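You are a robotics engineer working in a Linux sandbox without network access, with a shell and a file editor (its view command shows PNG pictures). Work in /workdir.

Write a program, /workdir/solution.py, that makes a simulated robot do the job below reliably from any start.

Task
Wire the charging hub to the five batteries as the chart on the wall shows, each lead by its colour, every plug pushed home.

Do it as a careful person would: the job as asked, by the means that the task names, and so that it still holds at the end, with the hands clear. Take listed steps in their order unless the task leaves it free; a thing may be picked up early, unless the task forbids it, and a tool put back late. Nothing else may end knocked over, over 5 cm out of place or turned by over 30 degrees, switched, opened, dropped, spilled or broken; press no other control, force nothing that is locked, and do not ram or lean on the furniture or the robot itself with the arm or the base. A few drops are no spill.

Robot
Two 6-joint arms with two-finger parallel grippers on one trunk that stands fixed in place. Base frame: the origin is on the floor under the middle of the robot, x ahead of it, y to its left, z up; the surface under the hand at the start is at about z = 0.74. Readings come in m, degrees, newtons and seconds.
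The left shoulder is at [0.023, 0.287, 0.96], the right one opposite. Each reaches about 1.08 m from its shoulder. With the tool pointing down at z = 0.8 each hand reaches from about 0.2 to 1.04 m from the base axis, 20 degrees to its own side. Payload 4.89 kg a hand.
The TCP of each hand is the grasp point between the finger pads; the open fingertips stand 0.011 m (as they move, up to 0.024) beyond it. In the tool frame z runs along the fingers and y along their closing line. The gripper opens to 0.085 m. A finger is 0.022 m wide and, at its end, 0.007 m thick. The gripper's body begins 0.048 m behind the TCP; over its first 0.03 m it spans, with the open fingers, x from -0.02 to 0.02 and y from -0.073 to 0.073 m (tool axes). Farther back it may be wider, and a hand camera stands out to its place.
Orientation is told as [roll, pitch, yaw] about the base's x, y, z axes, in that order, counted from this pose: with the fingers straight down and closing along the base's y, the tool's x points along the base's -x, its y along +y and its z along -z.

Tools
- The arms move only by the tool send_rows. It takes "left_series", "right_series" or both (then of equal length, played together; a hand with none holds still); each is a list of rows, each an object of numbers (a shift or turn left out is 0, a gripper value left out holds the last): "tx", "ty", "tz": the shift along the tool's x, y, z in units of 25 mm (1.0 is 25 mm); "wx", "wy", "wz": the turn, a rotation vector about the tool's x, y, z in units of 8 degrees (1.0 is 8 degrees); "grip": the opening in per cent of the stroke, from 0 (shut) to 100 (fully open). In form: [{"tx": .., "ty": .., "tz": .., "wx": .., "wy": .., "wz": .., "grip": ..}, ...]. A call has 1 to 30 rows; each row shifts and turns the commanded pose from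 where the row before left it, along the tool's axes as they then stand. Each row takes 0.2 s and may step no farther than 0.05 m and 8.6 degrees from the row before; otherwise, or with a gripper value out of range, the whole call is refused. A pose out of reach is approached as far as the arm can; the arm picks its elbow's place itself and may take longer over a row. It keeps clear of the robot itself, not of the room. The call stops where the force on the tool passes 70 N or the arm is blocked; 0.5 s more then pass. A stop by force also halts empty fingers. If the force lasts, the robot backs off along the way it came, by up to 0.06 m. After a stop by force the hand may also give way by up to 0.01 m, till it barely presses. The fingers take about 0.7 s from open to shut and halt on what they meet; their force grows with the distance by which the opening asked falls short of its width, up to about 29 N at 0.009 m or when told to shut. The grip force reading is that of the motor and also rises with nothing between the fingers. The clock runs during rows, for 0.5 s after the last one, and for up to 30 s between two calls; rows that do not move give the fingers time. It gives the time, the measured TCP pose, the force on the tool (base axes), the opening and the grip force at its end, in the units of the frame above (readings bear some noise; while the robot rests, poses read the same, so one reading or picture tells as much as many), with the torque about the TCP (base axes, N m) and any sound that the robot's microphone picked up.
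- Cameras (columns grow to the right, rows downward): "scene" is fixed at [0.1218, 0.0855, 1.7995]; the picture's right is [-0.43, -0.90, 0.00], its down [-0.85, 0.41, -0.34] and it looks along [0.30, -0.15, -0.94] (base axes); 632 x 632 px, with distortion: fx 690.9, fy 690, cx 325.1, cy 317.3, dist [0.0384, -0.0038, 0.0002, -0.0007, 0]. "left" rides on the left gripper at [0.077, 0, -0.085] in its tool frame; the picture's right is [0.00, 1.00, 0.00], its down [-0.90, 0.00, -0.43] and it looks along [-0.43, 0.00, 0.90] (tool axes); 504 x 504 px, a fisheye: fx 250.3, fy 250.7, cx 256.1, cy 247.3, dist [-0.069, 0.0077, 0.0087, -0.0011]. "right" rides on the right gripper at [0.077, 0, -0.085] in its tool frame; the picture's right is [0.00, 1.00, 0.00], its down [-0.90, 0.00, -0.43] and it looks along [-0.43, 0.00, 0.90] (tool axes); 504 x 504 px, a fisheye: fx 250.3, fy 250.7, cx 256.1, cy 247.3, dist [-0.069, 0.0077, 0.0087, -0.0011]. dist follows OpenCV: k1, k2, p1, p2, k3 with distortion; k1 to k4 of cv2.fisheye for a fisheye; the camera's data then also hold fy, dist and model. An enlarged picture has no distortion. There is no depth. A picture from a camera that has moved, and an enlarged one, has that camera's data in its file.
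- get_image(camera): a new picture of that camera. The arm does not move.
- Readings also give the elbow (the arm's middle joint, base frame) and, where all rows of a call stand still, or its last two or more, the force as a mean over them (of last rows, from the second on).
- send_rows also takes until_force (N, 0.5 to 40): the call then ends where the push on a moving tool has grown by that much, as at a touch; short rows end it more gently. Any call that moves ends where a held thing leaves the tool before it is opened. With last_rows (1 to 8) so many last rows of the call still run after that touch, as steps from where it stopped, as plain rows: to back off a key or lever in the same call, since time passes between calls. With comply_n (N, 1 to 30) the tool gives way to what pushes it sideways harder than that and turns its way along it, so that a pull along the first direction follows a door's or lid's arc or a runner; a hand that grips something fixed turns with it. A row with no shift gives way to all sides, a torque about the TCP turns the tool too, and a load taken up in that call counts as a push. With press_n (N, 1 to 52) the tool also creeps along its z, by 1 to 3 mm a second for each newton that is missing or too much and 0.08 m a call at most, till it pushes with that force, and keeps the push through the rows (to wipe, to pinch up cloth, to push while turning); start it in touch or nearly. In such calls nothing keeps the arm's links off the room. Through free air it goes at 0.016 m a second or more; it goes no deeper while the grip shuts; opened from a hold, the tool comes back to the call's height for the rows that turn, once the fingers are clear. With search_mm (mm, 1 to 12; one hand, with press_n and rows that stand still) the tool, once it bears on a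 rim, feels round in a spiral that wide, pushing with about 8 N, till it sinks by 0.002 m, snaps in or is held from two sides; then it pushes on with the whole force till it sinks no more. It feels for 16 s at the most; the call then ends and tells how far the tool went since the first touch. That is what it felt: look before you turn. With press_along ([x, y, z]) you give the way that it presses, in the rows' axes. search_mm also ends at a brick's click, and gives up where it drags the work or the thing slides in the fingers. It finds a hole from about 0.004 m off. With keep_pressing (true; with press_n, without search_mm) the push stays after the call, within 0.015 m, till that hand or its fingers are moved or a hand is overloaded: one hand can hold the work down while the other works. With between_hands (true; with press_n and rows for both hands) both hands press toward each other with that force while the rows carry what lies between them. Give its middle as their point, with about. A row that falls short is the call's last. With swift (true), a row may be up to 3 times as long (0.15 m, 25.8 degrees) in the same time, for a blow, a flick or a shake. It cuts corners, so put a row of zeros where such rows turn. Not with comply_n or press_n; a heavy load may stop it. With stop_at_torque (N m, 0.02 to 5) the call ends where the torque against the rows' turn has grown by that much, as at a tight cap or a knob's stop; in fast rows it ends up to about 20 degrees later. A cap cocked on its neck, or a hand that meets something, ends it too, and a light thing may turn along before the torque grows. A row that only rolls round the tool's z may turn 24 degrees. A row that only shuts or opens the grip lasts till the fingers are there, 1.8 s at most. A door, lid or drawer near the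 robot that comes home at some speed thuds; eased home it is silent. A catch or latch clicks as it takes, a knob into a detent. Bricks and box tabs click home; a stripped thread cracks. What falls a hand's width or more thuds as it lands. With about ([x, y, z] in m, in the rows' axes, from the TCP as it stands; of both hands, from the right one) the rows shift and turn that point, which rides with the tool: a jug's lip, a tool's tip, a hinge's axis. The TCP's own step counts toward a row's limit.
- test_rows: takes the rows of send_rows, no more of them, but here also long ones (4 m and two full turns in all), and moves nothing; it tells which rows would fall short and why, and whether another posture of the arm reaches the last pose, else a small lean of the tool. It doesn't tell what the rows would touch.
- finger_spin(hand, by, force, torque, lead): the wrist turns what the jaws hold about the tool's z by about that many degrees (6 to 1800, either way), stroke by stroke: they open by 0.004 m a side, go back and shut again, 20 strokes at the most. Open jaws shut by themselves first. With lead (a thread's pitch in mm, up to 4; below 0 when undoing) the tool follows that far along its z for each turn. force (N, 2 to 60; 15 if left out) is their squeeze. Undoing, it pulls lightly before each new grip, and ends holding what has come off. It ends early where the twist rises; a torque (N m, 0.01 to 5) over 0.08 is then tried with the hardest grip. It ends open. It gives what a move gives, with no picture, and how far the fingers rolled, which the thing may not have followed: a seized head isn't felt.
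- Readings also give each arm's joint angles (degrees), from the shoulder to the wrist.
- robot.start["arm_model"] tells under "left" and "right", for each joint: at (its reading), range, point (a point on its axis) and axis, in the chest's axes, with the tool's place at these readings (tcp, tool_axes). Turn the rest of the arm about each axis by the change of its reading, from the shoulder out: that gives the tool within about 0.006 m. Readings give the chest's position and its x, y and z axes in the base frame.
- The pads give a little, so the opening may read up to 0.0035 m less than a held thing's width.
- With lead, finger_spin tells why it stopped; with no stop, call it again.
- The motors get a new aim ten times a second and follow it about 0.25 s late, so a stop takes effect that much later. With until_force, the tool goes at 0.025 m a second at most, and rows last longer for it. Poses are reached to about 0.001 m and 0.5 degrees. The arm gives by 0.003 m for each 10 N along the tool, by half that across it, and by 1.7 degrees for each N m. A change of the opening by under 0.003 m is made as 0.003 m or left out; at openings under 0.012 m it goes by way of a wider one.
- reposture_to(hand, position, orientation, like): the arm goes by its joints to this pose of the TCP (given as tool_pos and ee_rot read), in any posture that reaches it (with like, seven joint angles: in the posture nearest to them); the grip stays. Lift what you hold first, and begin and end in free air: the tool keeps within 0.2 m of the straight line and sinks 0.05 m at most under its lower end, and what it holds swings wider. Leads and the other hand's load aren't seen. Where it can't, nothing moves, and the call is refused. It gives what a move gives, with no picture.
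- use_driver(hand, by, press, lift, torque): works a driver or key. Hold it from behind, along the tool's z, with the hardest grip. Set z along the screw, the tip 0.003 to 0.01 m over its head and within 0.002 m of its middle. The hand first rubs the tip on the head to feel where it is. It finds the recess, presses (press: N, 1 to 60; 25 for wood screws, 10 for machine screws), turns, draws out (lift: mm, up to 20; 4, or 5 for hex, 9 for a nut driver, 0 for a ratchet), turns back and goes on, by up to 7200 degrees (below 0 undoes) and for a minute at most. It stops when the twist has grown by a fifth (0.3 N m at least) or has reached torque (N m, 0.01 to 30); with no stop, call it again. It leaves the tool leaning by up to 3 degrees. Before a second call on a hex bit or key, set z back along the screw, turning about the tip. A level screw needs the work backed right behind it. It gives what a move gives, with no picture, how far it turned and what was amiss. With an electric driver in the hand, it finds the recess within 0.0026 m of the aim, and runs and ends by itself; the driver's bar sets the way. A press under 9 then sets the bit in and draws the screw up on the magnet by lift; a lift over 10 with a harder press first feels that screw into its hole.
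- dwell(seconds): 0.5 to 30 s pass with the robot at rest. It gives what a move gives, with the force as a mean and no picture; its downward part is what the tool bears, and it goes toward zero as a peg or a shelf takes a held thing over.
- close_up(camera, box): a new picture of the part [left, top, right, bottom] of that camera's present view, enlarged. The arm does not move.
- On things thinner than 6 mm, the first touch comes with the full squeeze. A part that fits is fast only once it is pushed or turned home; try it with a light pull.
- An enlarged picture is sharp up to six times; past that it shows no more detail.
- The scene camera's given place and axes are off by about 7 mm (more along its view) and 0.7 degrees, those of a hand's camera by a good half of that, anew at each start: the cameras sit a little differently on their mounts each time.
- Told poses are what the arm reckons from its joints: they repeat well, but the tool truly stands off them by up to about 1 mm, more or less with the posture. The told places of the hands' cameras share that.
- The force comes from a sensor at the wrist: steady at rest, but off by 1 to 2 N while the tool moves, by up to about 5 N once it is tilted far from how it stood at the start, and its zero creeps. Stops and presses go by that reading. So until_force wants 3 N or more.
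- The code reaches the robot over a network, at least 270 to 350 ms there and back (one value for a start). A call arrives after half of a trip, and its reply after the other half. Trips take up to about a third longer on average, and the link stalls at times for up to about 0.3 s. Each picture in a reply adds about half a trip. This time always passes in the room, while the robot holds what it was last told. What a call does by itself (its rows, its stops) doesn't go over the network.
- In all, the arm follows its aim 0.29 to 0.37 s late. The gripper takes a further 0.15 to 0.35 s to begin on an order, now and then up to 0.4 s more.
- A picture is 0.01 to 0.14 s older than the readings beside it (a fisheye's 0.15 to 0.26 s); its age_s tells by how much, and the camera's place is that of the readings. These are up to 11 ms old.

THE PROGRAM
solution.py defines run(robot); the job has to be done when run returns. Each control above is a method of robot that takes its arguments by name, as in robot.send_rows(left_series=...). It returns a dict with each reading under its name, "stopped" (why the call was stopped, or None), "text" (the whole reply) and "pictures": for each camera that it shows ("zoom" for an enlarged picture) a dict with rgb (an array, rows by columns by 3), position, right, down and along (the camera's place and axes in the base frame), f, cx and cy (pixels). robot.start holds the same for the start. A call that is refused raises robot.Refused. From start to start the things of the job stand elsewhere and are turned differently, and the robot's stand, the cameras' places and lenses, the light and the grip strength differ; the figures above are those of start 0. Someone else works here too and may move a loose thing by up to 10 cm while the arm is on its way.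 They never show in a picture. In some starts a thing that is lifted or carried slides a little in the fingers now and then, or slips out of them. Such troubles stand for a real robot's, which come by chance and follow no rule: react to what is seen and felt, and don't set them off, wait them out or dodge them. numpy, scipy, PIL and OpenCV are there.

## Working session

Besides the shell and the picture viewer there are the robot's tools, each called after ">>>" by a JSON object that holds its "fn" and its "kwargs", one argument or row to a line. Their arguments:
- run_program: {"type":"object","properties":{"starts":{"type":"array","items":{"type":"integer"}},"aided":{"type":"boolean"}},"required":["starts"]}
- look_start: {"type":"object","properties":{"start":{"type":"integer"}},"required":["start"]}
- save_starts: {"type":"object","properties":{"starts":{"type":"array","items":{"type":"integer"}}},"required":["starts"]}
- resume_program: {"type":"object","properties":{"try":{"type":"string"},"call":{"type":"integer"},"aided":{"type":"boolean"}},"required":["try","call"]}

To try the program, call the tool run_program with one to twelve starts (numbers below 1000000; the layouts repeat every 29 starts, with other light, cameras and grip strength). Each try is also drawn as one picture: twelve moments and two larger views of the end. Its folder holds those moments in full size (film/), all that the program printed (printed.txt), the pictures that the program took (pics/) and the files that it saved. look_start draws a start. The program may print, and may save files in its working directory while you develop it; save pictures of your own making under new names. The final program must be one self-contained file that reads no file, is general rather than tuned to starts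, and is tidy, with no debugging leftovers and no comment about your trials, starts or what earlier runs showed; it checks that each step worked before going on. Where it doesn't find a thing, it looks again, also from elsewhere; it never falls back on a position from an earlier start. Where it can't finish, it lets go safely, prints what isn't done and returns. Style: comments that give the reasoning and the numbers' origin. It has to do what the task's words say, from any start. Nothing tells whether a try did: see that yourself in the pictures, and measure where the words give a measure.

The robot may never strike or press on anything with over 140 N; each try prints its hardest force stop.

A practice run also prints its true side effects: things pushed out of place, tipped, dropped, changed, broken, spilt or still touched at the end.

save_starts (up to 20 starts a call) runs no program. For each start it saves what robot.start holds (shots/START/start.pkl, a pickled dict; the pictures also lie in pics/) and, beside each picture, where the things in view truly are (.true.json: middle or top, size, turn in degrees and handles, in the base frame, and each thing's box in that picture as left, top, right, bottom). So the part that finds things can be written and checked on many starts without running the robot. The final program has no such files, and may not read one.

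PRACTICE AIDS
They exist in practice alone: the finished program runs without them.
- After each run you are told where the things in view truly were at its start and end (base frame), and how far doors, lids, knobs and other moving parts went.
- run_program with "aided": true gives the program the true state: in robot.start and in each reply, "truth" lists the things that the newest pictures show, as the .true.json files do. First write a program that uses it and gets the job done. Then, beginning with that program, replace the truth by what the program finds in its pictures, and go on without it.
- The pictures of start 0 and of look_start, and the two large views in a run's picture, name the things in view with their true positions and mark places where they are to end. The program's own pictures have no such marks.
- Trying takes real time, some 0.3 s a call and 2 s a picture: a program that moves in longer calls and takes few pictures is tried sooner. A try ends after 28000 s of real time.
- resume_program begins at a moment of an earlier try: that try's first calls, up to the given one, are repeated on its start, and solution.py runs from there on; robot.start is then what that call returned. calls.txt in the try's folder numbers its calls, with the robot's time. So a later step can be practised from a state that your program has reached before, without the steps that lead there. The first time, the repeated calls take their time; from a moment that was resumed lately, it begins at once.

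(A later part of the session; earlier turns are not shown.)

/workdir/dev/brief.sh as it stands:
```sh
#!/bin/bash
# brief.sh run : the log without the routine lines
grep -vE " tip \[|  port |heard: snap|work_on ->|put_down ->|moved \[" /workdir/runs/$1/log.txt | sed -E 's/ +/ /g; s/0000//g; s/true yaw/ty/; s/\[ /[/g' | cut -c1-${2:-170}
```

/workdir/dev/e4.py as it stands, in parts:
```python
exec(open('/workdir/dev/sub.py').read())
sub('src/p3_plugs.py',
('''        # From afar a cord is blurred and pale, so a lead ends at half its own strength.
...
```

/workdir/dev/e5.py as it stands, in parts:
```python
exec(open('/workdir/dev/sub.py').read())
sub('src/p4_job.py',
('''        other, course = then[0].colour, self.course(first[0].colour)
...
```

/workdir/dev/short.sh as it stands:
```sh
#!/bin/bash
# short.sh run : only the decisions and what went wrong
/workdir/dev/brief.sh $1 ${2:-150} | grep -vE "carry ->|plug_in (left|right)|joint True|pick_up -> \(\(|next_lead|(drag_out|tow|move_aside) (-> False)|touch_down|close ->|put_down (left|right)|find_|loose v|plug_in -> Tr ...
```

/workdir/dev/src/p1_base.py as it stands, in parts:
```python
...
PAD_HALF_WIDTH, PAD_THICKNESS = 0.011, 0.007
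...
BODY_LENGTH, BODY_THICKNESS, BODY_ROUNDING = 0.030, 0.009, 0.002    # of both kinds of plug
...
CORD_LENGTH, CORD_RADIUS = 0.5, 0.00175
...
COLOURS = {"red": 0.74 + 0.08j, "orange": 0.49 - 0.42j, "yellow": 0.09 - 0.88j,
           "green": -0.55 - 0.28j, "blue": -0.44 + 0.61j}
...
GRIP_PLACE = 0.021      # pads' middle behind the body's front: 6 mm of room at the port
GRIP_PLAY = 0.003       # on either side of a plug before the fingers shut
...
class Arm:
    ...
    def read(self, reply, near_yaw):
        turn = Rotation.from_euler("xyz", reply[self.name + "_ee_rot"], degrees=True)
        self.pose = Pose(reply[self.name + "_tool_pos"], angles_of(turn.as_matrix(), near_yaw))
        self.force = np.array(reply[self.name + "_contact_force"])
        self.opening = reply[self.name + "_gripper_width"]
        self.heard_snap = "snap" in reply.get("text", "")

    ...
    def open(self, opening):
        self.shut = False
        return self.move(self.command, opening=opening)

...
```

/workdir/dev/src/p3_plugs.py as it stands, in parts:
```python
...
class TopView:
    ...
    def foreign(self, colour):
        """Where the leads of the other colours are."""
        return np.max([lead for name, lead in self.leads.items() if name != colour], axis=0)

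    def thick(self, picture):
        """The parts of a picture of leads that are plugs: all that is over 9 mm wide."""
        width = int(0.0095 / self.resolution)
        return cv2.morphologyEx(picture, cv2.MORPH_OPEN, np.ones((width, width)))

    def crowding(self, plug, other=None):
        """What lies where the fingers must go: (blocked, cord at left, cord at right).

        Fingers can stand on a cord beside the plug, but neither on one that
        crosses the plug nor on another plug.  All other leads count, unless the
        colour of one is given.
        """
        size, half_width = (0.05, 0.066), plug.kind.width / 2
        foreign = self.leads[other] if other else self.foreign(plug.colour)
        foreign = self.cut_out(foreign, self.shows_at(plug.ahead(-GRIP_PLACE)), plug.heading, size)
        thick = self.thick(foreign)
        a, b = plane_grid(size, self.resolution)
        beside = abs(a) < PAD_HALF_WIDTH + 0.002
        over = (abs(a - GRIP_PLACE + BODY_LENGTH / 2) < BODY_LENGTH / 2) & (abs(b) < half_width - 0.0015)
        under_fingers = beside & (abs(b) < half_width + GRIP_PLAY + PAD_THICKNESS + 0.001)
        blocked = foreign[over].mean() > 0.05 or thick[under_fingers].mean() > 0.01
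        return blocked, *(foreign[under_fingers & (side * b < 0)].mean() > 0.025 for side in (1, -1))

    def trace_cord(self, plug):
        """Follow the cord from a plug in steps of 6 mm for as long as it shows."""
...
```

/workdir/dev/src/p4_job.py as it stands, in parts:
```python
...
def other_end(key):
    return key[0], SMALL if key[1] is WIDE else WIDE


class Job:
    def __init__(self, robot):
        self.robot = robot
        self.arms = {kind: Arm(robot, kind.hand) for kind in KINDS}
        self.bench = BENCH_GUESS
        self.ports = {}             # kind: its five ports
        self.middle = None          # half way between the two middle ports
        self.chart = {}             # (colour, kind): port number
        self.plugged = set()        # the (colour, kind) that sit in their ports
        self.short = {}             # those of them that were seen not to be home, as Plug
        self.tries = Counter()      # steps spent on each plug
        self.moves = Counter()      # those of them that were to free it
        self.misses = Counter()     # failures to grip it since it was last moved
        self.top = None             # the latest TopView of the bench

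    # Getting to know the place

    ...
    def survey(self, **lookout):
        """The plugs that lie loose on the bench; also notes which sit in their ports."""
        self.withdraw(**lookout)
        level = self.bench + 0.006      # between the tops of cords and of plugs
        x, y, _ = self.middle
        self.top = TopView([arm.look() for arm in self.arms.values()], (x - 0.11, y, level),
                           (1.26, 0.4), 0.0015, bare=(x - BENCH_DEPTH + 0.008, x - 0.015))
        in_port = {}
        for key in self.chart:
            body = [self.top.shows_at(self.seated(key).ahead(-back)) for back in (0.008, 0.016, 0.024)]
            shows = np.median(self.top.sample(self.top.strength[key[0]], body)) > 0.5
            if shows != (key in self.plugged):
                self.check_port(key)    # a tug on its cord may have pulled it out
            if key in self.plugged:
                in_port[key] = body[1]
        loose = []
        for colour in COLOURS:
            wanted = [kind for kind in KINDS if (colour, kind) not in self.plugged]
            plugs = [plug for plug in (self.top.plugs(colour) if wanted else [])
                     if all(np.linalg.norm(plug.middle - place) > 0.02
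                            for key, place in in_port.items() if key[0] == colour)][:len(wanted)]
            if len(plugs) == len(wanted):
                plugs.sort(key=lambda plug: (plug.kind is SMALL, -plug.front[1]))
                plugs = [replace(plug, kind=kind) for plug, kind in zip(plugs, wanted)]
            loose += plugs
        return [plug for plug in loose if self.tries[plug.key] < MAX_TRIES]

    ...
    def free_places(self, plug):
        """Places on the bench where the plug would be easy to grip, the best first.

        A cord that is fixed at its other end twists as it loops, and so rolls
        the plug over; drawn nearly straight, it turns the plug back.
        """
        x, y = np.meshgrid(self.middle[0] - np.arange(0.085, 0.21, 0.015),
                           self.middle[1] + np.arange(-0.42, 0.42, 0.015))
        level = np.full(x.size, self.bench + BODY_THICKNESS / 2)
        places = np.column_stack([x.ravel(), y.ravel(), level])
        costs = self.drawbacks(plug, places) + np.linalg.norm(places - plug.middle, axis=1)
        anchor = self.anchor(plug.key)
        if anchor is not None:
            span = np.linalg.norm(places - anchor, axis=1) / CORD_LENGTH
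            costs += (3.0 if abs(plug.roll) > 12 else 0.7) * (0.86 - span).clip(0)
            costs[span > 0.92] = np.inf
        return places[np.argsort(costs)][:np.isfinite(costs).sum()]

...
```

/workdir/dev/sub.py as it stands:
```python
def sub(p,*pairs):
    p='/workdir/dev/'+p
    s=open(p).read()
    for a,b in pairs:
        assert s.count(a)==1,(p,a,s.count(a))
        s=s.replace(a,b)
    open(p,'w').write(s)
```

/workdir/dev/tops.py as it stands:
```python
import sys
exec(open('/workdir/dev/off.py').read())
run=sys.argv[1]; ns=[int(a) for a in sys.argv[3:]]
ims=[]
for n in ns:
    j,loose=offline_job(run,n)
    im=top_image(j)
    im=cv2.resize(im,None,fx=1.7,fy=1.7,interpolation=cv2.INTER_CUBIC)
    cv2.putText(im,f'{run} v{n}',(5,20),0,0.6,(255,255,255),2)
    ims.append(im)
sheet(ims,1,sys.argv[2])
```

```bash
cd /workdir/dev; python - <<'E'
exec(open('/workdir/dev/sub.py').read())
sub('src/p3_plugs.py',
('''        over = (abs(a - GRIP_PLACE + BODY_LENGTH / 2) < BODY_LENGTH / 2) & (abs(b) < half_width - 0.0015)
        under_fingers = beside & (abs(b) < half_width + GRIP_PLAY + PAD_THICKNESS + 0.001)
        blocked = foreign[over].mean() > 0.05 or thick[under_fingers].mean() > 0.01
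        return blocked, *(foreign[under_fingers & (side * b < 0)].mean() > 0.025 for side in (1, -1))
''','''        under_fingers = beside & (abs(b) < half_width + GRIP_PLAY + PAD_THICKNESS + 0.001)
        cords = [foreign[under_fingers & (side * b < 0)].mean() > 0.025 for side in (1, -1)]
        over = (abs(b) < half_width - 0.0015) & (beside | (any(cords) & (0 < a) & (a < GRIP_PLACE)))
        return foreign[over].mean() > 0.05 or thick[under_fingers].mean() > 0.01, *cords
'''),
('''        Fingers can stand on a cord beside the plug, but neither on one that
        crosses the plug nor on another plug.''','''        Fingers can stand on a cord beside the plug, but neither on one that
        comes off its top nor on another plug.'''))
sub('src/p4_job.py',
('''        self.top = None             # the latest TopView of the bench
''','''        self.top = None             # the latest TopView of the bench
        self.loose = []             # the plugs that it shows lying there
'''),
('''        loose = []
        for colour in COLOURS:''','''        self.loose = []
        for colour in COLOURS:'''),
('''            loose += plugs
        return [plug for plug in loose if''','''            self.loose += plugs
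        return [plug for plug in self.loose if'''),
('''        anchor = self.anchor(plug.key)
        if anchor is not None:
            span''','''        for end in self.loose:
            if end.key == other_end(plug.key):      # it would be dragged along, under other leads
                costs += 5 * (np.linalg.norm(places - end.tail, axis=1) - CORD_LENGTH - 0.02).clip(0)
        anchor = self.anchor(plug.key)
        if anchor is not None:
            span'''))
E
cd ..; dev/build.sh dev/dbg0.py dev/dbg.py; python dev/order.py | cut -c1-100 | head -8
```

```text
033_start8 yrgob 15.2 y>gS(-123):0.3 y>oS(-128):0.9 | nogrip ['yW', 'yS'] 0.7
033_start7 rgyob 23.9 r>oS(-126):0.5 y>oS(-126):1.0 | nogrip ['rW', 'yS'] 0.7
033_start6 rygob 2.9  | nogrip [] 0.9
033_start4 bgyro 28.0  | nogrip ['rS', 'yW', 'gW'] 0.7
033_start3 yorgb 20.4 y>gS(-58):1.0 | nogrip ['rS', 'bS'] 0.8
033_start26 rygbo 5.1  | nogrip ['rW'] 0.8
033_start24 gyrob 27.1 g>oS(-125):0.7 y>rS(-41):0.3 y>oS(-125):1.0 r>oS(-125):1.0 | nogrip ['rS', 'y
033_start21 yrogb 8.6  | nogrip ['rS', 'gS'] 0.8
```

>>> {"fn": "run_program", "kwargs": {
  "starts": [8,26,7,13,15,20,23,27,1,5,9,10],
  "aided": true
}}

```text
start 8: the program ran to its end; ended at 660 s after 399 calls; force stops 0; side effects: none; picture: runs/034_start8/film.png
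truly, at the start (base frame, m): red lead middle [0.401, 0.193, 0.742]; red wide plug middle [0.402, 0.467, 0.744], turned 0.0 degrees; red small plug middle [0.401, -0.08, 0.744], turned 180.0 degrees; blue lead middle [0.208, 0.01, 0.742]; blue wide plug middle [0.208, 0.285, 0.744], turned 0.0 degrees; blue small plug middle [0.208, -0.263, 0.744], turned -180.0 degrees; yellow lead middle [0.423, 0.027, 0.742]; yellow wide plug middle [0.417, 0.302, 0.744], turned 1.0 degrees; yellow small plug middle [0.429, -0.246, 0.744], turned -179.0 degrees; green lead middle [0.339, 0.058, 0.742]; green wide plug middle [0.358, 0.332, 0.744], turned -4.0 degrees; green small plug middle [0.319, -0.214, 0.744], turned 176.0 degrees; orange lead middle [0.321, 0.131, 0.742]; orange wide plug middle [0.327, 0.406, 0.744], turned -1.0 degrees; orange small plug middle [0.314, -0.142, 0.744], turned 179.0 degrees
truly, at the end (base frame, m): red lead middle [0.327, 0.084, 0.753]; red wide plug middle [0.426, 0.271, 0.776], turned -90.0 degrees; red small plug middle [0.425, -0.115, 0.776], turned -90.0 degrees; blue lead middle [0.293, 0.122, 0.754]; blue wide plug middle [0.426, 0.233, 0.776], turned -90.0 degrees; blue small plug middle [0.425, -0.003, 0.776], turned -90.0 degrees; yellow lead middle [0.342, -0.016, 0.753]; yellow wide plug middle [0.426, 0.195, 0.776], turned -90.0 degrees; yellow small plug middle [0.425, -0.227, 0.776], turned -90.0 degrees; green lead middle [0.292, 0.044, 0.753]; green wide plug middle [0.426, 0.157, 0.776], turned -90.0 degrees; green small plug middle [0.425, -0.059, 0.776], turned -90.0 degrees; orange lead middle [0.3, -0.018, 0.755]; orange wide plug middle [0.426, 0.119, 0.776], turned -90.0 degrees; orange small plug middle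 [0.425, -0.171, 0.777], turned -90.0 degrees
home 10 steps 31 drags 2 tows 2 putdowns 2 asides 2 snaps 11 pops 1 failedmoves 1 real 1591
   [call 108 t 168.8] STOPPED stopped in row 3 (left hand): the held thing left the tool; the commanded pose is now the measured one

start 26: the program ran to its end; ended at 458 s after 272 calls; force stops 0; side effects: none; picture: runs/034_start26/film.png
truly, at the start (base frame, m): red lead middle [0.476, -0.176, 0.742]; red wide plug middle [0.476, 0.099, 0.744], turned 0.0 degrees; red small plug middle [0.476, -0.449, 0.744], turned -180.0 degrees; blue lead middle [0.273, -0.159, 0.742]; blue wide plug middle [0.255, 0.115, 0.744], turned 4.0 degrees; blue small plug middle [0.291, -0.431, 0.744], turned -176.0 degrees; yellow lead middle [0.405, -0.058, 0.742]; yellow wide plug middle [0.396, 0.216, 0.744], turned 2.0 degrees; yellow small plug middle [0.413, -0.331, 0.744], turned -178.0 degrees; green lead middle [0.367, -0.125, 0.742]; green wide plug middle [0.358, 0.149, 0.744], turned 2.0 degrees; green small plug middle [0.375, -0.398, 0.744], turned -178.0 degrees; orange lead middle [0.292, 0.011, 0.742]; orange wide plug middle [0.289, 0.285, 0.744], turned 1.0 degrees; orange small plug middle [0.296, -0.262, 0.744], turned -179.0 degrees
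truly, at the end (base frame, m): red lead middle [0.377, -0.07, 0.752]; red wide plug middle [0.477, 0.121, 0.776], turned -90.0 degrees; red small plug middle [0.475, -0.265, 0.776], turned -90.0 degrees; blue lead middle [0.344, -0.043, 0.754]; blue wide plug middle [0.476, 0.083, 0.776], turned -90.0 degrees; blue small plug middle [0.475, -0.153, 0.776], turned -90.0 degrees; yellow lead middle [0.392, -0.164, 0.753]; yellow wide plug middle [0.477, 0.045, 0.776], turned -90.0 degrees; yellow small plug middle [0.475, -0.377, 0.776], turned -90.0 degrees; green lead middle [0.341, -0.102, 0.753]; green wide plug middle [0.477, 0.007, 0.776], turned -90.0 degrees; green small plug middle [0.475, -0.209, 0.775], turned -90.0 degrees; orange lead middle [0.35, -0.183, 0.754]; orange wide plug middle [0.477, -0.031, 0.776], turned -90.0 degrees; orange small plug middle [0.475, -0.321, 0.775], turned -90.0 degrees
home 10 steps 18 drags 2 tows 0 putdowns 0 asides 0 snaps 10 pops 0 failedmoves 0 real 1147

start 7: the program ran to its end; ended at 564 s after 328 calls; force stops 0; side effects: none; picture: runs/034_start7/film.png
truly, at the start (base frame, m): red lead middle [0.42, 0.002, 0.742]; red wide plug middle [0.424, 0.277, 0.744], turned -1.0 degrees; red small plug middle [0.409, -0.27, 0.744], turned 174.0 degrees; blue lead middle [0.21, 0.007, 0.742]; blue wide plug middle [0.21, 0.281, 0.744], turned 0.0 degrees; blue small plug middle [0.211, -0.267, 0.744], turned -180.0 degrees; yellow lead middle [0.408, 0.108, 0.742]; yellow wide plug middle [0.411, 0.382, 0.744], turned 0.0 degrees; yellow small plug middle [0.408, -0.166, 0.744], turned 180.0 degrees; green lead middle [0.377, -0.072, 0.742]; green wide plug middle [0.387, 0.202,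 0.744], turned -2.0 degrees; green small plug middle [0.367, -0.345, 0.744], turned 178.0 degrees; orange lead middle [0.321, 0.163, 0.742]; orange wide plug middle [0.325, 0.437, 0.744], turned -1.0 degrees; orange small plug middle [0.317, -0.111, 0.744], turned 179.0 degrees
truly, at the end (base frame, m): red lead middle [0.324, 0.072, 0.755]; red wide plug middle [0.427, 0.271, 0.776], turned -90.0 degrees; red small plug middle [0.425, -0.115, 0.776], turned -90.0 degrees; blue lead middle [0.292, 0.115, 0.755]; blue wide plug middle [0.425, 0.233, 0.776], turned -90.0 degrees; blue small plug middle [0.425, -0.003, 0.776], turned -90.0 degrees; yellow lead middle [0.343, -0.016, 0.751]; yellow wide plug middle [0.427, 0.195, 0.776], turned -90.0 degrees; yellow small plug middle [0.425, -0.227, 0.776], turned -90.0 degrees; green lead middle [0.315, 0.026, 0.754]; green wide plug middle [0.426, 0.157, 0.776], turned -90.0 degrees; green small plug middle [0.425, -0.059, 0.776], turned -90.0 degrees; orange lead middle [0.3, -0.024, 0.754]; orange wide plug middle [0.427, 0.119, 0.776], turned -90.0 degrees; orange small plug middle [0.425, -0.171, 0.776], turned -90.0 degrees
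home 10 steps 26 drags 2 tows 0 putdowns 3 asides 3 snaps 10 pops 0 failedmoves 0 real 1405

start 13: the program ran to its end; ended at 445 s after 266 calls; force stops 0; side effects: none; picture: runs/034_start13/film.png
truly, at the start (base frame, m): red lead middle [0.354, -0.028, 0.742]; red wide plug middle [0.346, 0.247, 0.744], turned 2.0 degrees; red small plug middle [0.361, -0.301, 0.744], turned -178.0 degrees; blue lead middle [0.3, -0.249, 0.742]; blue wide plug middle [0.248, 0.019, 0.745], turned 23.0 degrees; blue small plug middle [0.336, -0.52, 0.744], turned -173.0 degrees; yellow lead middle [0.424, -0.118, 0.742]; yellow wide plug middle [0.422, 0.157, 0.744], turned 0.0 degrees; yellow small plug middle [0.427, -0.391, 0.744], turned -180.0 degrees; green lead middle [0.31, -0.135, 0.743]; green wide plug middle [0.269, 0.136, 0.745], turned 8.0 degrees; green small plug middle [0.351, -0.405, 0.744], turned -172.0 degrees; orange lead middle [0.272, -0.024, 0.742]; orange wide plug middle [0.286, 0.25, 0.744], turned -3.0 degrees; orange small plug middle [0.257, -0.297, 0.744], turned 177.0 degrees
truly, at the end (base frame, m): red lead middle [0.374, -0.121, 0.753]; red wide plug middle [0.476, 0.071, 0.776], turned -89.0 degrees; red small plug middle [0.475, -0.315, 0.776], turned -90.0 degrees; blue lead middle [0.354, -0.121, 0.757]; blue wide plug middle [0.476, 0.033, 0.776], turned -90.0 degrees; blue small plug middle [0.475, -0.203, 0.776], turned -90.0 degrees; yellow lead middle [0.392, -0.215, 0.753]; yellow wide plug middle [0.476, -0.005, 0.776], turned -90.0 degrees; yellow small plug middle [0.475, -0.427, 0.776], turned -90.0 degrees; green lead middle [0.346, -0.158, 0.754]; green wide plug middle [0.476, -0.043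, 0.776], turned -90.0 degrees; green small plug middle [0.475, -0.259, 0.776], turned -90.0 degrees; orange lead middle [0.355, -0.206, 0.755]; orange wide plug middle [0.476, -0.081, 0.776], turned -90.0 degrees; orange small plug middle [0.475, -0.371, 0.776], turned -90.0 degrees
home 10 steps 10 drags 0 tows 0 putdowns 0 asides 0 snaps 10 pops 0 failedmoves 0 real 1215

start 15: the program ran to its end; ended at 474 s after 281 calls; force stops 0; side effects: none; picture: runs/034_start15/film.png
truly, at the start (base frame, m): red lead middle [0.41, 0.095, 0.742]; red wide plug middle [0.431, 0.369, 0.744], turned -4.0 degrees; red small plug middle [0.39, -0.177, 0.744], turned 176.0 degrees; blue lead middle [0.308, 0.129, 0.742]; blue wide plug middle [0.363, 0.397, 0.744], turned -10.0 degrees; blue small plug middle [0.266, -0.135, 0.744], turned -170.0 degrees; yellow lead middle [0.444, -0.055, 0.742]; yellow wide plug middle [0.434, 0.219, 0.744], turned 2.0 degrees; yellow small plug middle [0.454, -0.328, 0.744], turned -178.0 degrees; green lead middle [0.338, -0.001, 0.743]; green wide plug middle [0.326, 0.274, 0.745], turned 3.0 degrees; green small plug middle [0.344, -0.274, 0.744], turned -179.0 degrees; orange lead middle [0.28, 0.049, 0.743]; orange wide plug middle [0.304, 0.305, 0.744], turned -23.0 degrees; orange small plug middle [0.299, -0.204, 0.744], turned 157.0 degrees
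truly, at the end (base frame, m): red lead middle [0.376, 0.082, 0.754]; red wide plug middle [0.476, 0.271, 0.777], turned -90.0 degrees; red small plug middle [0.475, -0.115, 0.776], turned -90.0 degrees; blue lead middle [0.343, 0.114, 0.754]; blue wide plug middle [0.477, 0.233, 0.776], turned -90.0 degrees; blue small plug middle [0.475, -0.003, 0.776], turned -90.0 degrees; yellow lead middle [0.392, -0.016, 0.754]; yellow wide plug middle [0.476, 0.195, 0.777], turned -90.0 degrees; yellow small plug middle [0.475, -0.227, 0.776], turned -90.0 degrees; green lead middle [0.352, 0.013, 0.754]; green wide plug middle [0.476, 0.157, 0.776], turned -90.0 degrees; green small plug middle [0.475, -0.059, 0.776], turned -90.0 degrees; orange lead middle [0.349, -0.025, 0.755]; orange wide plug middle [0.476, 0.119, 0.776], turned -90.0 degrees; orange small plug middle [0.475, -0.171, 0.776], turned -90.0 degrees
home 10 steps 16 drags 0 tows 0 putdowns 1 asides 1 snaps 10 pops 0 failedmoves 0 real 1194

start 20: the program ran to its end; ended at 453 s after 270 calls; force stops 0; side effects: none; picture: runs/034_start20/film.png
truly, at the start (base frame, m): red lead middle [0.368, 0.091, 0.742]; red wide plug middle [0.358, 0.364, 0.744], turned 3.0 degrees; red small plug middle [0.333, -0.174, 0.744], turned 159.0 degrees; blue lead middle [0.267, -0.037, 0.742]; blue wide plug middle [0.267, 0.237, 0.744], turned 0.0 degrees; blue small plug middle [0.268, -0.311, 0.744], turned -180.0 degrees; yellow lead middle [0.421, -0.064, 0.743]; yellow wide plug middle [0.41, 0.193, 0.744], turned -25.0 degrees; yellow small plug middle [0.418, -0.327, 0.744], turned 169.0 degrees; green lead middle [0.421, 0.016, 0.742]; green wide plug middle [0.452, 0.289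, 0.744], turned -7.0 degrees; green small plug middle [0.39, -0.255, 0.744], turned 173.0 degrees; orange lead middle [0.31, 0.084, 0.742]; orange wide plug middle [0.305, 0.358, 0.744], turned 1.0 degrees; orange small plug middle [0.302, -0.189, 0.744], turned 173.0 degrees
truly, at the end (base frame, m): red lead middle [0.376, 0.021, 0.754]; red wide plug middle [0.476, 0.221, 0.776], turned -90.0 degrees; red small plug middle [0.475, -0.165, 0.776], turned -90.0 degrees; blue lead middle [0.343, 0.065, 0.754]; blue wide plug middle [0.477, 0.183, 0.776], turned -90.0 degrees; blue small plug middle [0.475, -0.053, 0.776], turned -90.0 degrees; yellow lead middle [0.392, -0.066, 0.754]; yellow wide plug middle [0.476, 0.145, 0.776], turned -90.0 degrees; yellow small plug middle [0.475, -0.277, 0.776], turned -90.0 degrees; green lead middle [0.369, -0.043, 0.754]; green wide plug middle [0.476, 0.107, 0.776], turned -90.0 degrees; green small plug middle [0.475, -0.109, 0.776], turned -90.0 degrees; orange lead middle [0.35, -0.082, 0.754]; orange wide plug middle [0.477, 0.069, 0.776], turned -90.0 degrees; orange small plug middle [0.475, -0.221, 0.776], turned -90.0 degrees
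home 10 steps 15 drags 0 tows 0 putdowns 1 asides 1 snaps 10 pops 0 failedmoves 0 real 1194

start 23: the program ran to its end; ended at 645 s after 386 calls; force stops 0; side effects: none; picture: runs/034_start23/film.png
truly, at the start (base frame, m): red lead middle [0.413, -0.169, 0.742]; red wide plug middle [0.422, 0.105, 0.744], turned -2.0 degrees; red small plug middle [0.404, -0.442, 0.744], turned 178.0 degrees; blue lead middle [0.222, -0.16, 0.742]; blue wide plug middle [0.23, 0.114, 0.744], turned -3.0 degrees; blue small plug middle [0.215, -0.433, 0.744], turned 178.0 degrees; yellow lead middle [0.371, -0.038, 0.742]; yellow wide plug middle [0.392, 0.236, 0.744], turned -4.0 degrees; yellow small plug middle [0.35, -0.31, 0.744], turned 176.0 degrees; green lead middle [0.313, -0.196, 0.743]; green wide plug middle [0.247, 0.066, 0.745], turned 29.0 degrees; green small plug middle [0.337, -0.468, 0.744], turned -176.0 degrees; orange lead middle [0.291, -0.02, 0.742]; orange wide plug middle [0.324, 0.252, 0.744], turned -7.0 degrees; orange small plug middle [0.259, -0.291, 0.744], turned 173.0 degrees
truly, at the end (base frame, m): red lead middle [0.33, -0.067, 0.751]; red wide plug middle [0.426, 0.121, 0.776], turned -90.0 degrees; red small plug middle [0.425, -0.265, 0.776], turned -90.0 degrees; blue lead middle [0.293, -0.034, 0.755]; blue wide plug middle [0.427, 0.083, 0.776], turned -90.0 degrees; blue small plug middle [0.425, -0.153, 0.776], turned -90.0 degrees; yellow lead middle [0.34, -0.167, 0.753]; yellow wide plug middle [0.426, 0.045, 0.776], turned -90.0 degrees; yellow small plug middle [0.425, -0.377, 0.776], turned -90.0 degrees; green lead middle [0.299, -0.132, 0.755]; green wide plug middle [0.427, 0.007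, 0.776], turned -90.0 degrees; green small plug middle [0.425, -0.209, 0.776], turned -90.0 degrees; orange lead middle [0.3, -0.169, 0.754]; orange wide plug middle [0.426, -0.031, 0.776], turned -90.0 degrees; orange small plug middle [0.425, -0.321, 0.776], turned -90.0 degrees
home 10 steps 28 drags 4 tows 0 putdowns 1 asides 1 snaps 11 pops 1 failedmoves 2 real 1635

start 27: the program ran to its end; ended at 581 s after 336 calls; force stops 0; side effects: none; picture: runs/034_start27/film.png
truly, at the start (base frame, m): red lead middle [0.421, 0.057, 0.742]; red wide plug middle [0.43, 0.332, 0.744], turned -2.0 degrees; red small plug middle [0.426, -0.215, 0.744], turned -172.0 degrees; blue lead middle [0.219, -0.081, 0.742]; blue wide plug middle [0.219, 0.194, 0.744], turned 0.0 degrees; blue small plug middle [0.219, -0.354, 0.744], turned -180.0 degrees; yellow lead middle [0.393, -0.028, 0.742]; yellow wide plug middle [0.361, 0.245, 0.744], turned 7.0 degrees; yellow small plug middle [0.425, -0.299, 0.744], turned -173.0 degrees; green lead middle [0.312, -0.176, 0.742]; green wide plug middle [0.291, 0.098, 0.744], turned 4.0 degrees; green small plug middle [0.332, -0.449, 0.744], turned -176.0 degrees; orange lead middle [0.263, 0.034, 0.742]; orange wide plug middle [0.277, 0.308, 0.744], turned -3.0 degrees; orange small plug middle [0.249, -0.239, 0.744], turned 177.0 degrees
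truly, at the end (base frame, m): red lead middle [0.329, -0.069, 0.752]; red wide plug middle [0.427, 0.121, 0.776], turned -90.0 degrees; red small plug middle [0.425, -0.265, 0.776], turned -90.0 degrees; blue lead middle [0.297, -0.057, 0.755]; blue wide plug middle [0.426, 0.083, 0.776], turned -90.0 degrees; blue small plug middle [0.425, -0.153, 0.776], turned -90.0 degrees; yellow lead middle [0.339, -0.166, 0.755]; yellow wide plug middle [0.426, 0.045, 0.776], turned -90.0 degrees; yellow small plug middle [0.425, -0.377, 0.776], turned -90.0 degrees; green lead middle [0.292, -0.101, 0.754]; green wide plug middle [0.426, 0.007, 0.776], turned -90.0 degrees; green small plug middle [0.425, -0.209, 0.776], turned -90.0 degrees; orange lead middle [0.299, -0.181, 0.755]; orange wide plug middle [0.427, -0.031, 0.776], turned -90.0 degrees; orange small plug middle [0.425, -0.321, 0.776], turned -90.0 degrees
home 10 steps 30 drags 4 tows 1 putdowns 0 asides 0 snaps 10 pops 0 failedmoves 0 real 1415
   [call 269 t 463.1] STOPPED stopped in row 1 (right hand): the held thing left the tool; the commanded pose is now the measured one

start 1: the program ran to its end; ended at 796 s after 438 calls; force stops 0; side effects: none; picture: runs/034_start1/film.png
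truly, at the start (base frame, m): red lead middle [0.486, -0.007, 0.742]; red wide plug middle [0.48, 0.267, 0.744], turned 0.0 degrees; red small plug middle [0.495, -0.28, 0.746], turned -180.0 degrees; blue lead middle [0.401, -0.236, 0.743]; blue wide plug middle [0.417, 0.034, 0.744], turned -12.0 degrees; blue small plug middle [0.419, -0.508, 0.744], turned -178.0 degrees; yellow lead middle [0.528, -0.14, 0.743]; yellow wide plug middle [0.563, 0.131, 0.744], turned -8.0 degrees; yellow small plug middle [0.472, -0.407, 0.744], turned 161.0 degrees; green lead middle [0.519, -0.208, 0.743]; green wide plug middle [0.528, 0.065, 0.744], turned -1.0 degrees; green small plug middle [0.481, -0.477, 0.744], turned 169.0 degrees; orange lead middle [0.378, 0.011, 0.742]; orange wide plug middle [0.357, 0.28, 0.744], turned 4.0 degrees; orange small plug middle [0.42, -0.254, 0.744], turned 178.0 degrees
truly, at the end (base frame, m): red lead middle [0.477, -0.069, 0.756]; red wide plug middle [0.576, 0.121, 0.776], turned 90.0 degrees; red small plug middle [0.575, -0.265, 0.776], turned 90.0 degrees; blue lead middle [0.446, -0.05, 0.757]; blue wide plug middle [0.576, 0.083, 0.776], turned -90.0 degrees; blue small plug middle [0.575, -0.153, 0.776], turned -90.0 degrees; yellow lead middle [0.494, -0.167, 0.751]; yellow wide plug middle [0.576, 0.045, 0.776], turned -90.0 degrees; yellow small plug middle [0.575, -0.377, 0.776], turned -90.0 degrees; green lead middle [0.463, -0.138, 0.755]; green wide plug middle [0.576, 0.007, 0.776], turned -90.0 degrees; green small plug middle [0.575, -0.209, 0.774], turned -89.0 degrees; orange lead middle [0.45, -0.182, 0.754]; orange wide plug middle [0.576, -0.031, 0.776], turned -90.0 degrees; orange small plug middle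 [0.575, -0.321, 0.776], turned -90.0 degrees
home 10 steps 31 drags 2 tows 2 putdowns 3 asides 3 snaps 11 pops 1 failedmoves 0 real 1946

start 5: the program ran to its end; ended at 1104 s after 637 calls; force stops 0; side effects: none; picture: runs/034_start5/film.png
truly, at the start (base frame, m): red lead middle [0.529, -0.169, 0.743]; red wide plug middle [0.506, 0.104, 0.746], turned 10.0 degrees; red small plug middle [0.533, -0.442, 0.744], turned 178.0 degrees; blue lead middle [0.312, -0.053, 0.742]; blue wide plug middle [0.316, 0.221, 0.744], turned -1.0 degrees; blue small plug middle [0.308, -0.327, 0.744], turned 179.0 degrees; yellow lead middle [0.523, -0.053, 0.742]; yellow wide plug middle [0.529, 0.219, 0.744], turned -7.0 degrees; yellow small plug middle [0.521, -0.323, 0.744], turned -174.0 degrees; green lead middle [0.431, -0.222, 0.742]; green wide plug middle [0.394, 0.05, 0.744], turned 8.0 degrees; green small plug middle [0.468, -0.492, 0.744], turned -172.0 degrees; orange lead middle [0.361, -0.148, 0.742]; orange wide plug middle [0.346, 0.126, 0.744], turned 3.0 degrees; orange small plug middle [0.376, -0.421, 0.744], turned -177.0 degrees
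truly, at the end (base frame, m): red lead middle [0.437, -0.09, 0.761]; red wide plug middle [0.526, 0.121, 0.776], turned -90.0 degrees; red small plug middle [0.525, -0.265, 0.776], turned -90.0 degrees; blue lead middle [0.404, -0.056, 0.755]; blue wide plug middle [0.526, 0.083, 0.776], turned -90.0 degrees; blue small plug middle [0.525, -0.153, 0.776], turned -90.0 degrees; yellow lead middle [0.435, -0.159, 0.753]; yellow wide plug middle [0.526, 0.045, 0.776], turned -90.0 degrees; yellow small plug middle [0.525, -0.374, 0.776], turned -100.0 degrees; green lead middle [0.408, -0.141, 0.753]; green wide plug middle [0.526, 0.007, 0.776], turned -90.0 degrees; green small plug middle [0.525, -0.209, 0.775], turned -90.0 degrees; orange lead middle [0.398, -0.166, 0.754]; orange wide plug middle [0.526, -0.031, 0.776], turned -90.0 degrees; orange small plug middle [0.524, -0.319, 0.776], turned -96.0 degrees
home 10 steps 52 drags 2 tows 6 putdowns 1 asides 1 snaps 13 pops 2 failedmoves 0 real 2602
   [call 553 t 967.0] STOPPED stopped in row 1 (right hand): the held thing left the tool; the commanded pose is now the measured one
   [call 599 t 1039.2] STOPPED stopped in row 1 (right hand): the held thing left the tool; the commanded pose is now the measured one

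start 9: the program ran to its end; ended at 547 s after 316 calls; force stops 0; side effects: none; picture: runs/034_start9/film.png
truly, at the start (base frame, m): red lead middle [0.38, 0.149, 0.742]; red wide plug middle [0.349, 0.422, 0.744], turned 6.0 degrees; red small plug middle [0.411, -0.122, 0.745], turned 179.0 degrees; blue lead middle [0.216, -0.021, 0.742]; blue wide plug middle [0.232, 0.253, 0.744], turned -3.0 degrees; blue small plug middle [0.201, -0.294, 0.744], turned 177.0 degrees; yellow lead middle [0.406, -0.062, 0.742]; yellow wide plug middle [0.403, 0.207, 0.744], turned 11.0 degrees; yellow small plug middle [0.388, -0.33, 0.744], turned -180.0 degrees; green lead middle [0.337, 0.051, 0.743]; green wide plug middle [0.389, 0.32, 0.745], turned -19.0 degrees; green small plug middle [0.307, -0.22, 0.744], turned 174.0 degrees; orange lead middle [0.266, 0.057, 0.742]; orange wide plug middle [0.259, 0.331, 0.744], turned 1.0 degrees; orange small plug middle [0.273, -0.216, 0.744], turned -179.0 degrees
truly, at the end (base frame, m): red lead middle [0.325, 0.08, 0.753]; red wide plug middle [0.427, 0.271, 0.776], turned -90.0 degrees; red small plug middle [0.425, -0.115, 0.776], turned -90.0 degrees; blue lead middle [0.292, 0.118, 0.755]; blue wide plug middle [0.427, 0.233, 0.776], turned -90.0 degrees; blue small plug middle [0.425, -0.003, 0.776], turned -90.0 degrees; yellow lead middle [0.345, -0.015, 0.751]; yellow wide plug middle [0.427, 0.195, 0.776], turned -90.0 degrees; yellow small plug middle [0.425, -0.227, 0.775], turned -90.0 degrees; green lead middle [0.292, 0.037, 0.755]; green wide plug middle [0.426, 0.157, 0.776], turned -90.0 degrees; green small plug middle [0.425, -0.059, 0.776], turned -89.0 degrees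; orange lead middle [0.299, -0.028, 0.755]; orange wide plug middle [0.427, 0.119, 0.776], turned -90.0 degrees; orange small plug middle [0.425, -0.171, 0.776], turned -90.0 degrees
home 10 steps 18 drags 1 tows 0 putdowns 1 asides 1 snaps 10 pops 0 failedmoves 0 real 1271

start 10: the program ran to its end; ended at 597 s after 343 calls; force stops 0; side effects: none; picture: runs/034_start10/film.png
truly, at the start (base frame, m): red lead middle [0.362, -0.107, 0.743]; red wide plug middle [0.324, 0.164, 0.744], turned 8.0 degrees; red small plug middle [0.4, -0.377, 0.744], turned -172.0 degrees; blue lead middle [0.259, -0.279, 0.742]; blue wide plug middle [0.225, -0.013, 0.744], turned -3.0 degrees; blue small plug middle [0.299, -0.546, 0.744], turned -174.0 degrees; yellow lead middle [0.367, -0.187, 0.742]; yellow wide plug middle [0.356, 0.087, 0.744], turned 3.0 degrees; yellow small plug middle [0.379, -0.46, 0.744], turned -178.0 degrees; green lead middle [0.274, -0.2, 0.743]; green wide plug middle [0.29, 0.073, 0.745], turned 5.0 degrees; green small plug middle [0.246, -0.472, 0.744], turned 175.0 degrees; orange lead middle [0.289, -0.036, 0.743]; orange wide plug middle [0.319, 0.236, 0.744], turned -8.0 degrees; orange small plug middle [0.271, -0.309, 0.747], turned -178.0 degrees
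truly, at the end (base frame, m): red lead middle [0.325, -0.122, 0.753]; red wide plug middle [0.426, 0.071, 0.776], turned -90.0 degrees; red small plug middle [0.425, -0.315, 0.776], turned -90.0 degrees; blue lead middle [0.309, -0.123, 0.756]; blue wide plug middle [0.426, 0.033, 0.776], turned -90.0 degrees; blue small plug middle [0.425, -0.203, 0.776], turned -90.0 degrees; yellow lead middle [0.344, -0.217, 0.751]; yellow wide plug middle [0.426, -0.005, 0.776], turned -90.0 degrees; yellow small plug middle [0.425, -0.427, 0.776], turned -90.0 degrees; green lead middle [0.299, -0.182, 0.756]; green wide plug middle [0.426, -0.043, 0.776], turned -90.0 degrees; green small plug middle [0.425, -0.259, 0.776], turned -90.0 degrees; orange lead middle [0.304, -0.213, 0.753]; orange wide plug middle [0.426, -0.081, 0.776], turned -91.0 degrees; orange small plug middle [0.425, -0.371, 0.776], turned -90.0 degrees
home 10 steps 22 drags 0 tows 0 putdowns 3 asides 3 snaps 10 pops 0 failedmoves 1 real 1511
   [call 261 t 461.1] STOPPED stopped in row 4 (right hand): the held thing left the tool; the commanded pose is now the measured one
```

```bash
cd /workdir; cp -r dev/src dev/src_034; dev/short.sh 034_start5 170 | grep -v "drag_out [a-z][A-Z]\|^ *[0-9]* [0-9.]* tow [a-z][A-Z]"; tail -n 22 runs/034_start7/log.txt | grep "blue wide" | cut -c1-250
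```

```text
 32 38.3 survey v021 rW(-36,103,99) rS(-9,-443,-90) oW(-197,125,93) oS(-166,-422,-87) yW(-14,218,81) yS(-21,-323,-84) gW(-149,49,99) gS(-73,-494,-81) bW(-227,221
 32 38.3 pick_up (yS, yW)
 32 38.3 pick_up -> ()
 34 38.3 survey v023 rW(-36,103,99) rS(-9,-443,-90) oW(-197,125,93) oS(-166,-422,-87) yW(-15,218,84) yS(-21,-323,-84) gW(-149,49,99) gS(-73,-494,-81) bW(-227,221
 34 38.3 move_aside yS
 43 62.1 drag_out -> True
 46 63.9 survey v026 rW(-36,103,99) rS(-9,-443,-90) oW(-197,125,93) oS(-165,-422,-87) yW(-15,218,84) yS(-45,-324,-93) gW(-149,49,99) gS(-73,-494,-81) bW(-227,221
 46 63.9 pick_up (yW, yS)
 86 147.2 survey v032 rW(-54,66,66) rS(-9,-443,-93) oW(-196,125,93) oS(-165,-421,-87) gW(-148,49,96) gS(-73,-493,-81) bW(-226,221,90) bS(-233,-328,-90) 
 86 147.2 pick_up (gW, gS)
 135 235.5 survey v039 rW(-55,67,66) rS(-9,-443,-93) oW(-197,125,93) oS(-165,-421,-87) bW(-227,221,90) bS(-234,-328,-93) 
 135 235.5 pick_up (rW, rS)
 135 235.5 pick_up -> ()
 137 235.5 survey v041 rW(-55,67,66) rS(-9,-443,-93) oW(-197,125,93) oS(-165,-421,-87) bW(-227,221,90) bS(-234,-328,-93) 
 137 235.5 move_aside rW
 145 252.2 tow -> True
 148 255.0 survey v044 rW(-54,66,63) rS(-9,-443,-93) oW(-197,125,93) oS(-166,-421,-87) bW(-227,221,90) bS(-233,-328,-90) 
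 148 255.0 pick_up (rW, rS)
 148 255.0 pick_up -> ()
 150 255.0 survey v046 rW(-55,67,66) rS(-9,-443,-93) oW(-197,125,93) oS(-166,-421,-87) bW(-227,221,90) bS(-234,-328,-93) 
 150 255.0 move_aside rW
 161 278.1 tow -> True
 164 282.6 survey v049 rW(-71,35,-144) rS(4,-484,-42) oW(-197,125,93) oS(-166,-421,-87) bW(-227,221,90) bS(-233,-328,-90) 
 164 282.6 pick_up (rW, rS)
 167 290.9 pick_up -> ()
 170 301.1 survey v052 rW(-71,34,-144) rS(4,-484,-42) oW(-197,125,93) oS(-166,-421,-87) bW(-227,221,90) bS(-233,-328,-90) 
 170 301.1 move_aside rW
 170 301.1 pick_up (rS)
 192 339.6 survey v056 rW(-80,35,66) oW(-197,125,93) oS(-165,-421,-87) bW(-227,221,90) bS(-233,-328,-93) 
 192 339.6 move_aside rW
 195 345.4 pick_up (rW)
 198 348.4 pick_up -> ()
 201 354.9 survey v060 rW(-81,35,66) oW(-197,125,93) oS(-165,-421,-87) bW(-227,221,90) bS(-233,-328,-90) 
 201 354.9 move_aside rW
 212 374.6 tow -> True
 215 377.8 survey v064 rW(-80,35,66) oW(-197,125,93) oS(-165,-421,-87) bW(-227,221,90) bS(-233,-328,-90) 
 215 377.8 pick_up (rW)
 218 383.5 pick_up -> ()
 221 389.6 survey v067 rW(-80,35,66) oW(-196,125,93) oS(-165,-421,-87) bW(-227,221,90) bS(-233,-328,-90) 
 221 389.6 move_aside rW
 235 414.3 tow -> True
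 [call 236 t 418.5] ['heard: pop, pop']
 240 418.5 survey v073 rW(-109,-59,93) rS(-133,-304,42) oW(-197,125,93) oS(-166,-421,-87) gS(-26,-229,3) bW(-227,221,90) bS(-233,-328,-90) 
 240 418.5 pick_up (gS)
 262 457.4 survey v077 rW(-109,-59,93) rS(-133,-304,42) oW(-197,125,93) oS(-166,-421,-87) bW(-227,221,90) bS(-234,-328,-93) 
 262 457.4 pick_up (bW, bS)
 302 530.4 survey v083 rW(-109,-59,93) rS(-133,-304,42) oW(-197,125,93) oS(-166,-421,-87) 
 302 530.4 pick_up (rW)
 306 538.0 pick_up -> ()
 309 543.2 survey v086 rW(-108,-59,93) rS(-133,-304,42) oW(-196,125,93) oS(-166,-421,-87) 
 309 543.2 move_aside rW
 309 543.2 pick_up (rS)
 320 566.5 pick_up -> ()
 323 569.2 survey v089 rW(-110,-59,96) rS(-133,-304,42) oW(-196,125,93) oS(-166,-421,-87) 
 334 590.9 tow -> True
 337 594.8 survey v092 rW(-120,-112,96) rS(-133,-346,42) oW(-196,125,93) oS(-166,-422,-87) 
 337 594.8 pick_up (oS, oW)
 379 671.4 survey v098 rW(-119,-107,102) rS(-122,-261,93) 
 379 671.4 pick_up (rW)
 402 713.1 survey v102 rS(-75,-211,-27) 
 402 713.1 pick_up (rS)
 405 717.8 pick_up -> ()
 408 722.6 survey v105 rS(-75,-210,-24) 
 408 722.6 move_aside rS
 416 737.9 pick_up (rS)
 419 740.0 pick_up -> ()
 422 744.4 survey v109 rS(-75,-209,-27) 
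 422 744.4 move_aside rS
 434 767.6 pick_up (rS)
 437 769.7 pick_up -> ()
 440 774.5 survey v114 rS(-73,-207,-27) 
 440 774.5 move_aside rS
 452 797.0 pick_up (rS)
 455 798.9 pick_up -> ()
 458 802.6 survey v119 rS(-72,-206,-27) 
 458 802.6 move_aside rS
 470 825.8 pick_up (rS)
 473 827.7 pick_up -> ()
 476 832.1 survey v124 rS(-71,-205,-27) 
 476 832.1 move_aside rS
 486 851.6 pick_up (rS)
 489 853.6 pick_up -> ()
 492 858.3 survey v128 rS(-71,-204,-27) 
 492 858.3 move_aside rS
 [call 504 t 881.0] ['heard: pop']
 506 884.4 move_aside -> True
 510 886.9 survey v133 rS(-88,-207,-36) gS(-20,-249,-87) 
 510 886.9 pick_up (gS)
 510 886.9 pick_up -> ()
 512 886.9 survey v135 rS(-88,-207,-36) gS(-20,-249,-87) 
 512 886.9 move_aside gS
 521 909.6 drag_out -> True
 524 911.6 survey v138 rS(-89,-207,-33) gS(-41,-248,-93) 
 524 911.6 pick_up (gS)
 545 951.2 survey v142 rS(-97,-201,-36) 
 545 951.2 pick_up (rS)
 [call 553 t 967.0] STOPPED stopped in row 1 (right hand): the held thing left the tool; the commanded pose is now the measured one
 555 970.3 pick_up -> ()
 558 972.8 survey v145 rS(-97,-202,-36) 
 558 972.8 pick_up (rS)
 568 991.4 pick_up -> ()
 571 993.9 survey v148 rS(-96,-202,-36) 
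 571 993.9 move_aside rS
 588 1021.5 tow -> True
 591 1024.2 survey v152 rS(-91,-200,-30) 
 591 1024.2 pick_up (rS)
 [call 599 t 1039.2] STOPPED stopped in row 1 (right hand): the held thing left the tool; the commanded pose is now the measured one
 601 1043.0 pick_up -> ()
 604 1045.2 survey v155 rS(-91,-199,-30) 
 604 1045.2 pick_up (rS)
 319  554.0   fit v074_check_port <blue wide [425.8 233.9 776.6] a[-0.3  1.   1.3]> 0.7700 moved [2.4 0.1 0.1] err [0.3 0.9 0.6] true yaw 0.0000 tilt 89 (0.7710, 0.7810)
```

```bash
cd /workdir; python dev/tops.py 034_start5 v/a.png 21 32 39 49 56 98 102 133 && tail -n 16 runs/034_start5/log.txt | cut -c1-200 | grep check_port; grep -n "blue wide" runs/034_start7/log.txt | tail -n 8 | cut -c1-200; grep -A8 "measure_hold <blue wide" runs/034_start7/log.txt | cut -c1-150
```

```text
205: 276  478.2 next_lead -> (<blue wide [209.2 280.6 745.9] a[93.  0.  0.]>, <blue small [ 210.8 -268.6  745.9] a[-90.   0.  -0.]>)
206: 276  478.2 pick_up (<blue wide [209.2 280.6 745.9] a[93.  0.  0.]>, <blue small [ 210.8 -268.6  745.9] a[-90.   0.  -0.]>)
207: 279  483.9   loose v069_examine <blue wide [209.8 283.4 744.3] a[90.5  0.4  0.1]> 0.8900 err [-0.2  1.9  0.3] true yaw 90.0000 tilt 90 (0.7400, 0.7490)
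216: 293  511.5 pick_up -> ((left, <blue wide [  0.7  -0.  -27.6] a[  0.   -3.9 -26.7]>, <blue wide [209.8 283.4 744.3] a[90.5  0.4  0.1]>), (right, <blue small [  2.7   0.  -25.3] a[ -0.    3.8 -13.8
217: 293  511.5 plug_in left <blue wide [  0.7  -0.  -27.6] a[  0.   -3.9 -26.7]>
219: 296  513.8   fit v071_measure_hold <blue wide [406.4 234.2 772.7] a[-0.5 -3.3  0.6]> 0.8100 moved [1.1 0.2 0.6] err [ 2.9  1.2 -0.3] true yaw -1.0000 tilt 90 (0.7680, 0.7780)
242: 319  554.0   fit v074_check_port <blue wide [425.8 233.9 776.6] a[-0.3  1.   1.3]> 0.7700 moved [2.4 0.1 0.1] err [0.3 0.9 0.6] true yaw 0.0000 tilt 89 (0.7710, 0.7810)
 296  513.8   fit v071_measure_hold <blue wide [406.4 234.2 772.7] a[-0.5 -3.3  0.6]> 0.8100 moved [1.1 0.2 0.6] err [ 2.9  1.2 -0.3] true yaw -1.0000
 296  513.8   port [0.   0.12 0.5 ]
 297  515.8      True tip [-6.2  0.2  0.1] [ 0.8  7.1 26.2] F [-0.9  1.1 -0.8] 0.0177
 298  516.9      True tip [-3.   0.2  0.4] [ 0.8  7.1 26.3] F [-1.   0.7 -1.3] 0.0177
 299  520.6     12 False tip [ 7.5  0.5 -0.6] [ 0.7  7.1 25.7] F [-1.   0.2 -1.5] 0.0177
 300  524.8     31 False tip [17.   0.1 -1.5] [ 0.4  7.  24.8] F [-21.3   0.   -0.3] 0.0170
   [call 301 t 525.9] ['heard: snap']
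 301  525.9      True tip [17.1  0.2 -1.4] [ 0.2  7.  24.9] F [-0.2 -1.6 -1.8] 0.0170
 302  527.5     6 False tip [17.1  0.2 -1.4] [ 0.3  6.9 24.9] F [ 0.5  0.9 -0.6] 0.0170Traceback (most recent call last):
  File "/workdir/dev/tops.py", line 6, in <module>
    j,loose=offline_job(run,n)
            ~~~~~~~~~~~^^^^^^^
  File "<string>", line 23, in offline_job
IndexError: list index out of range
```

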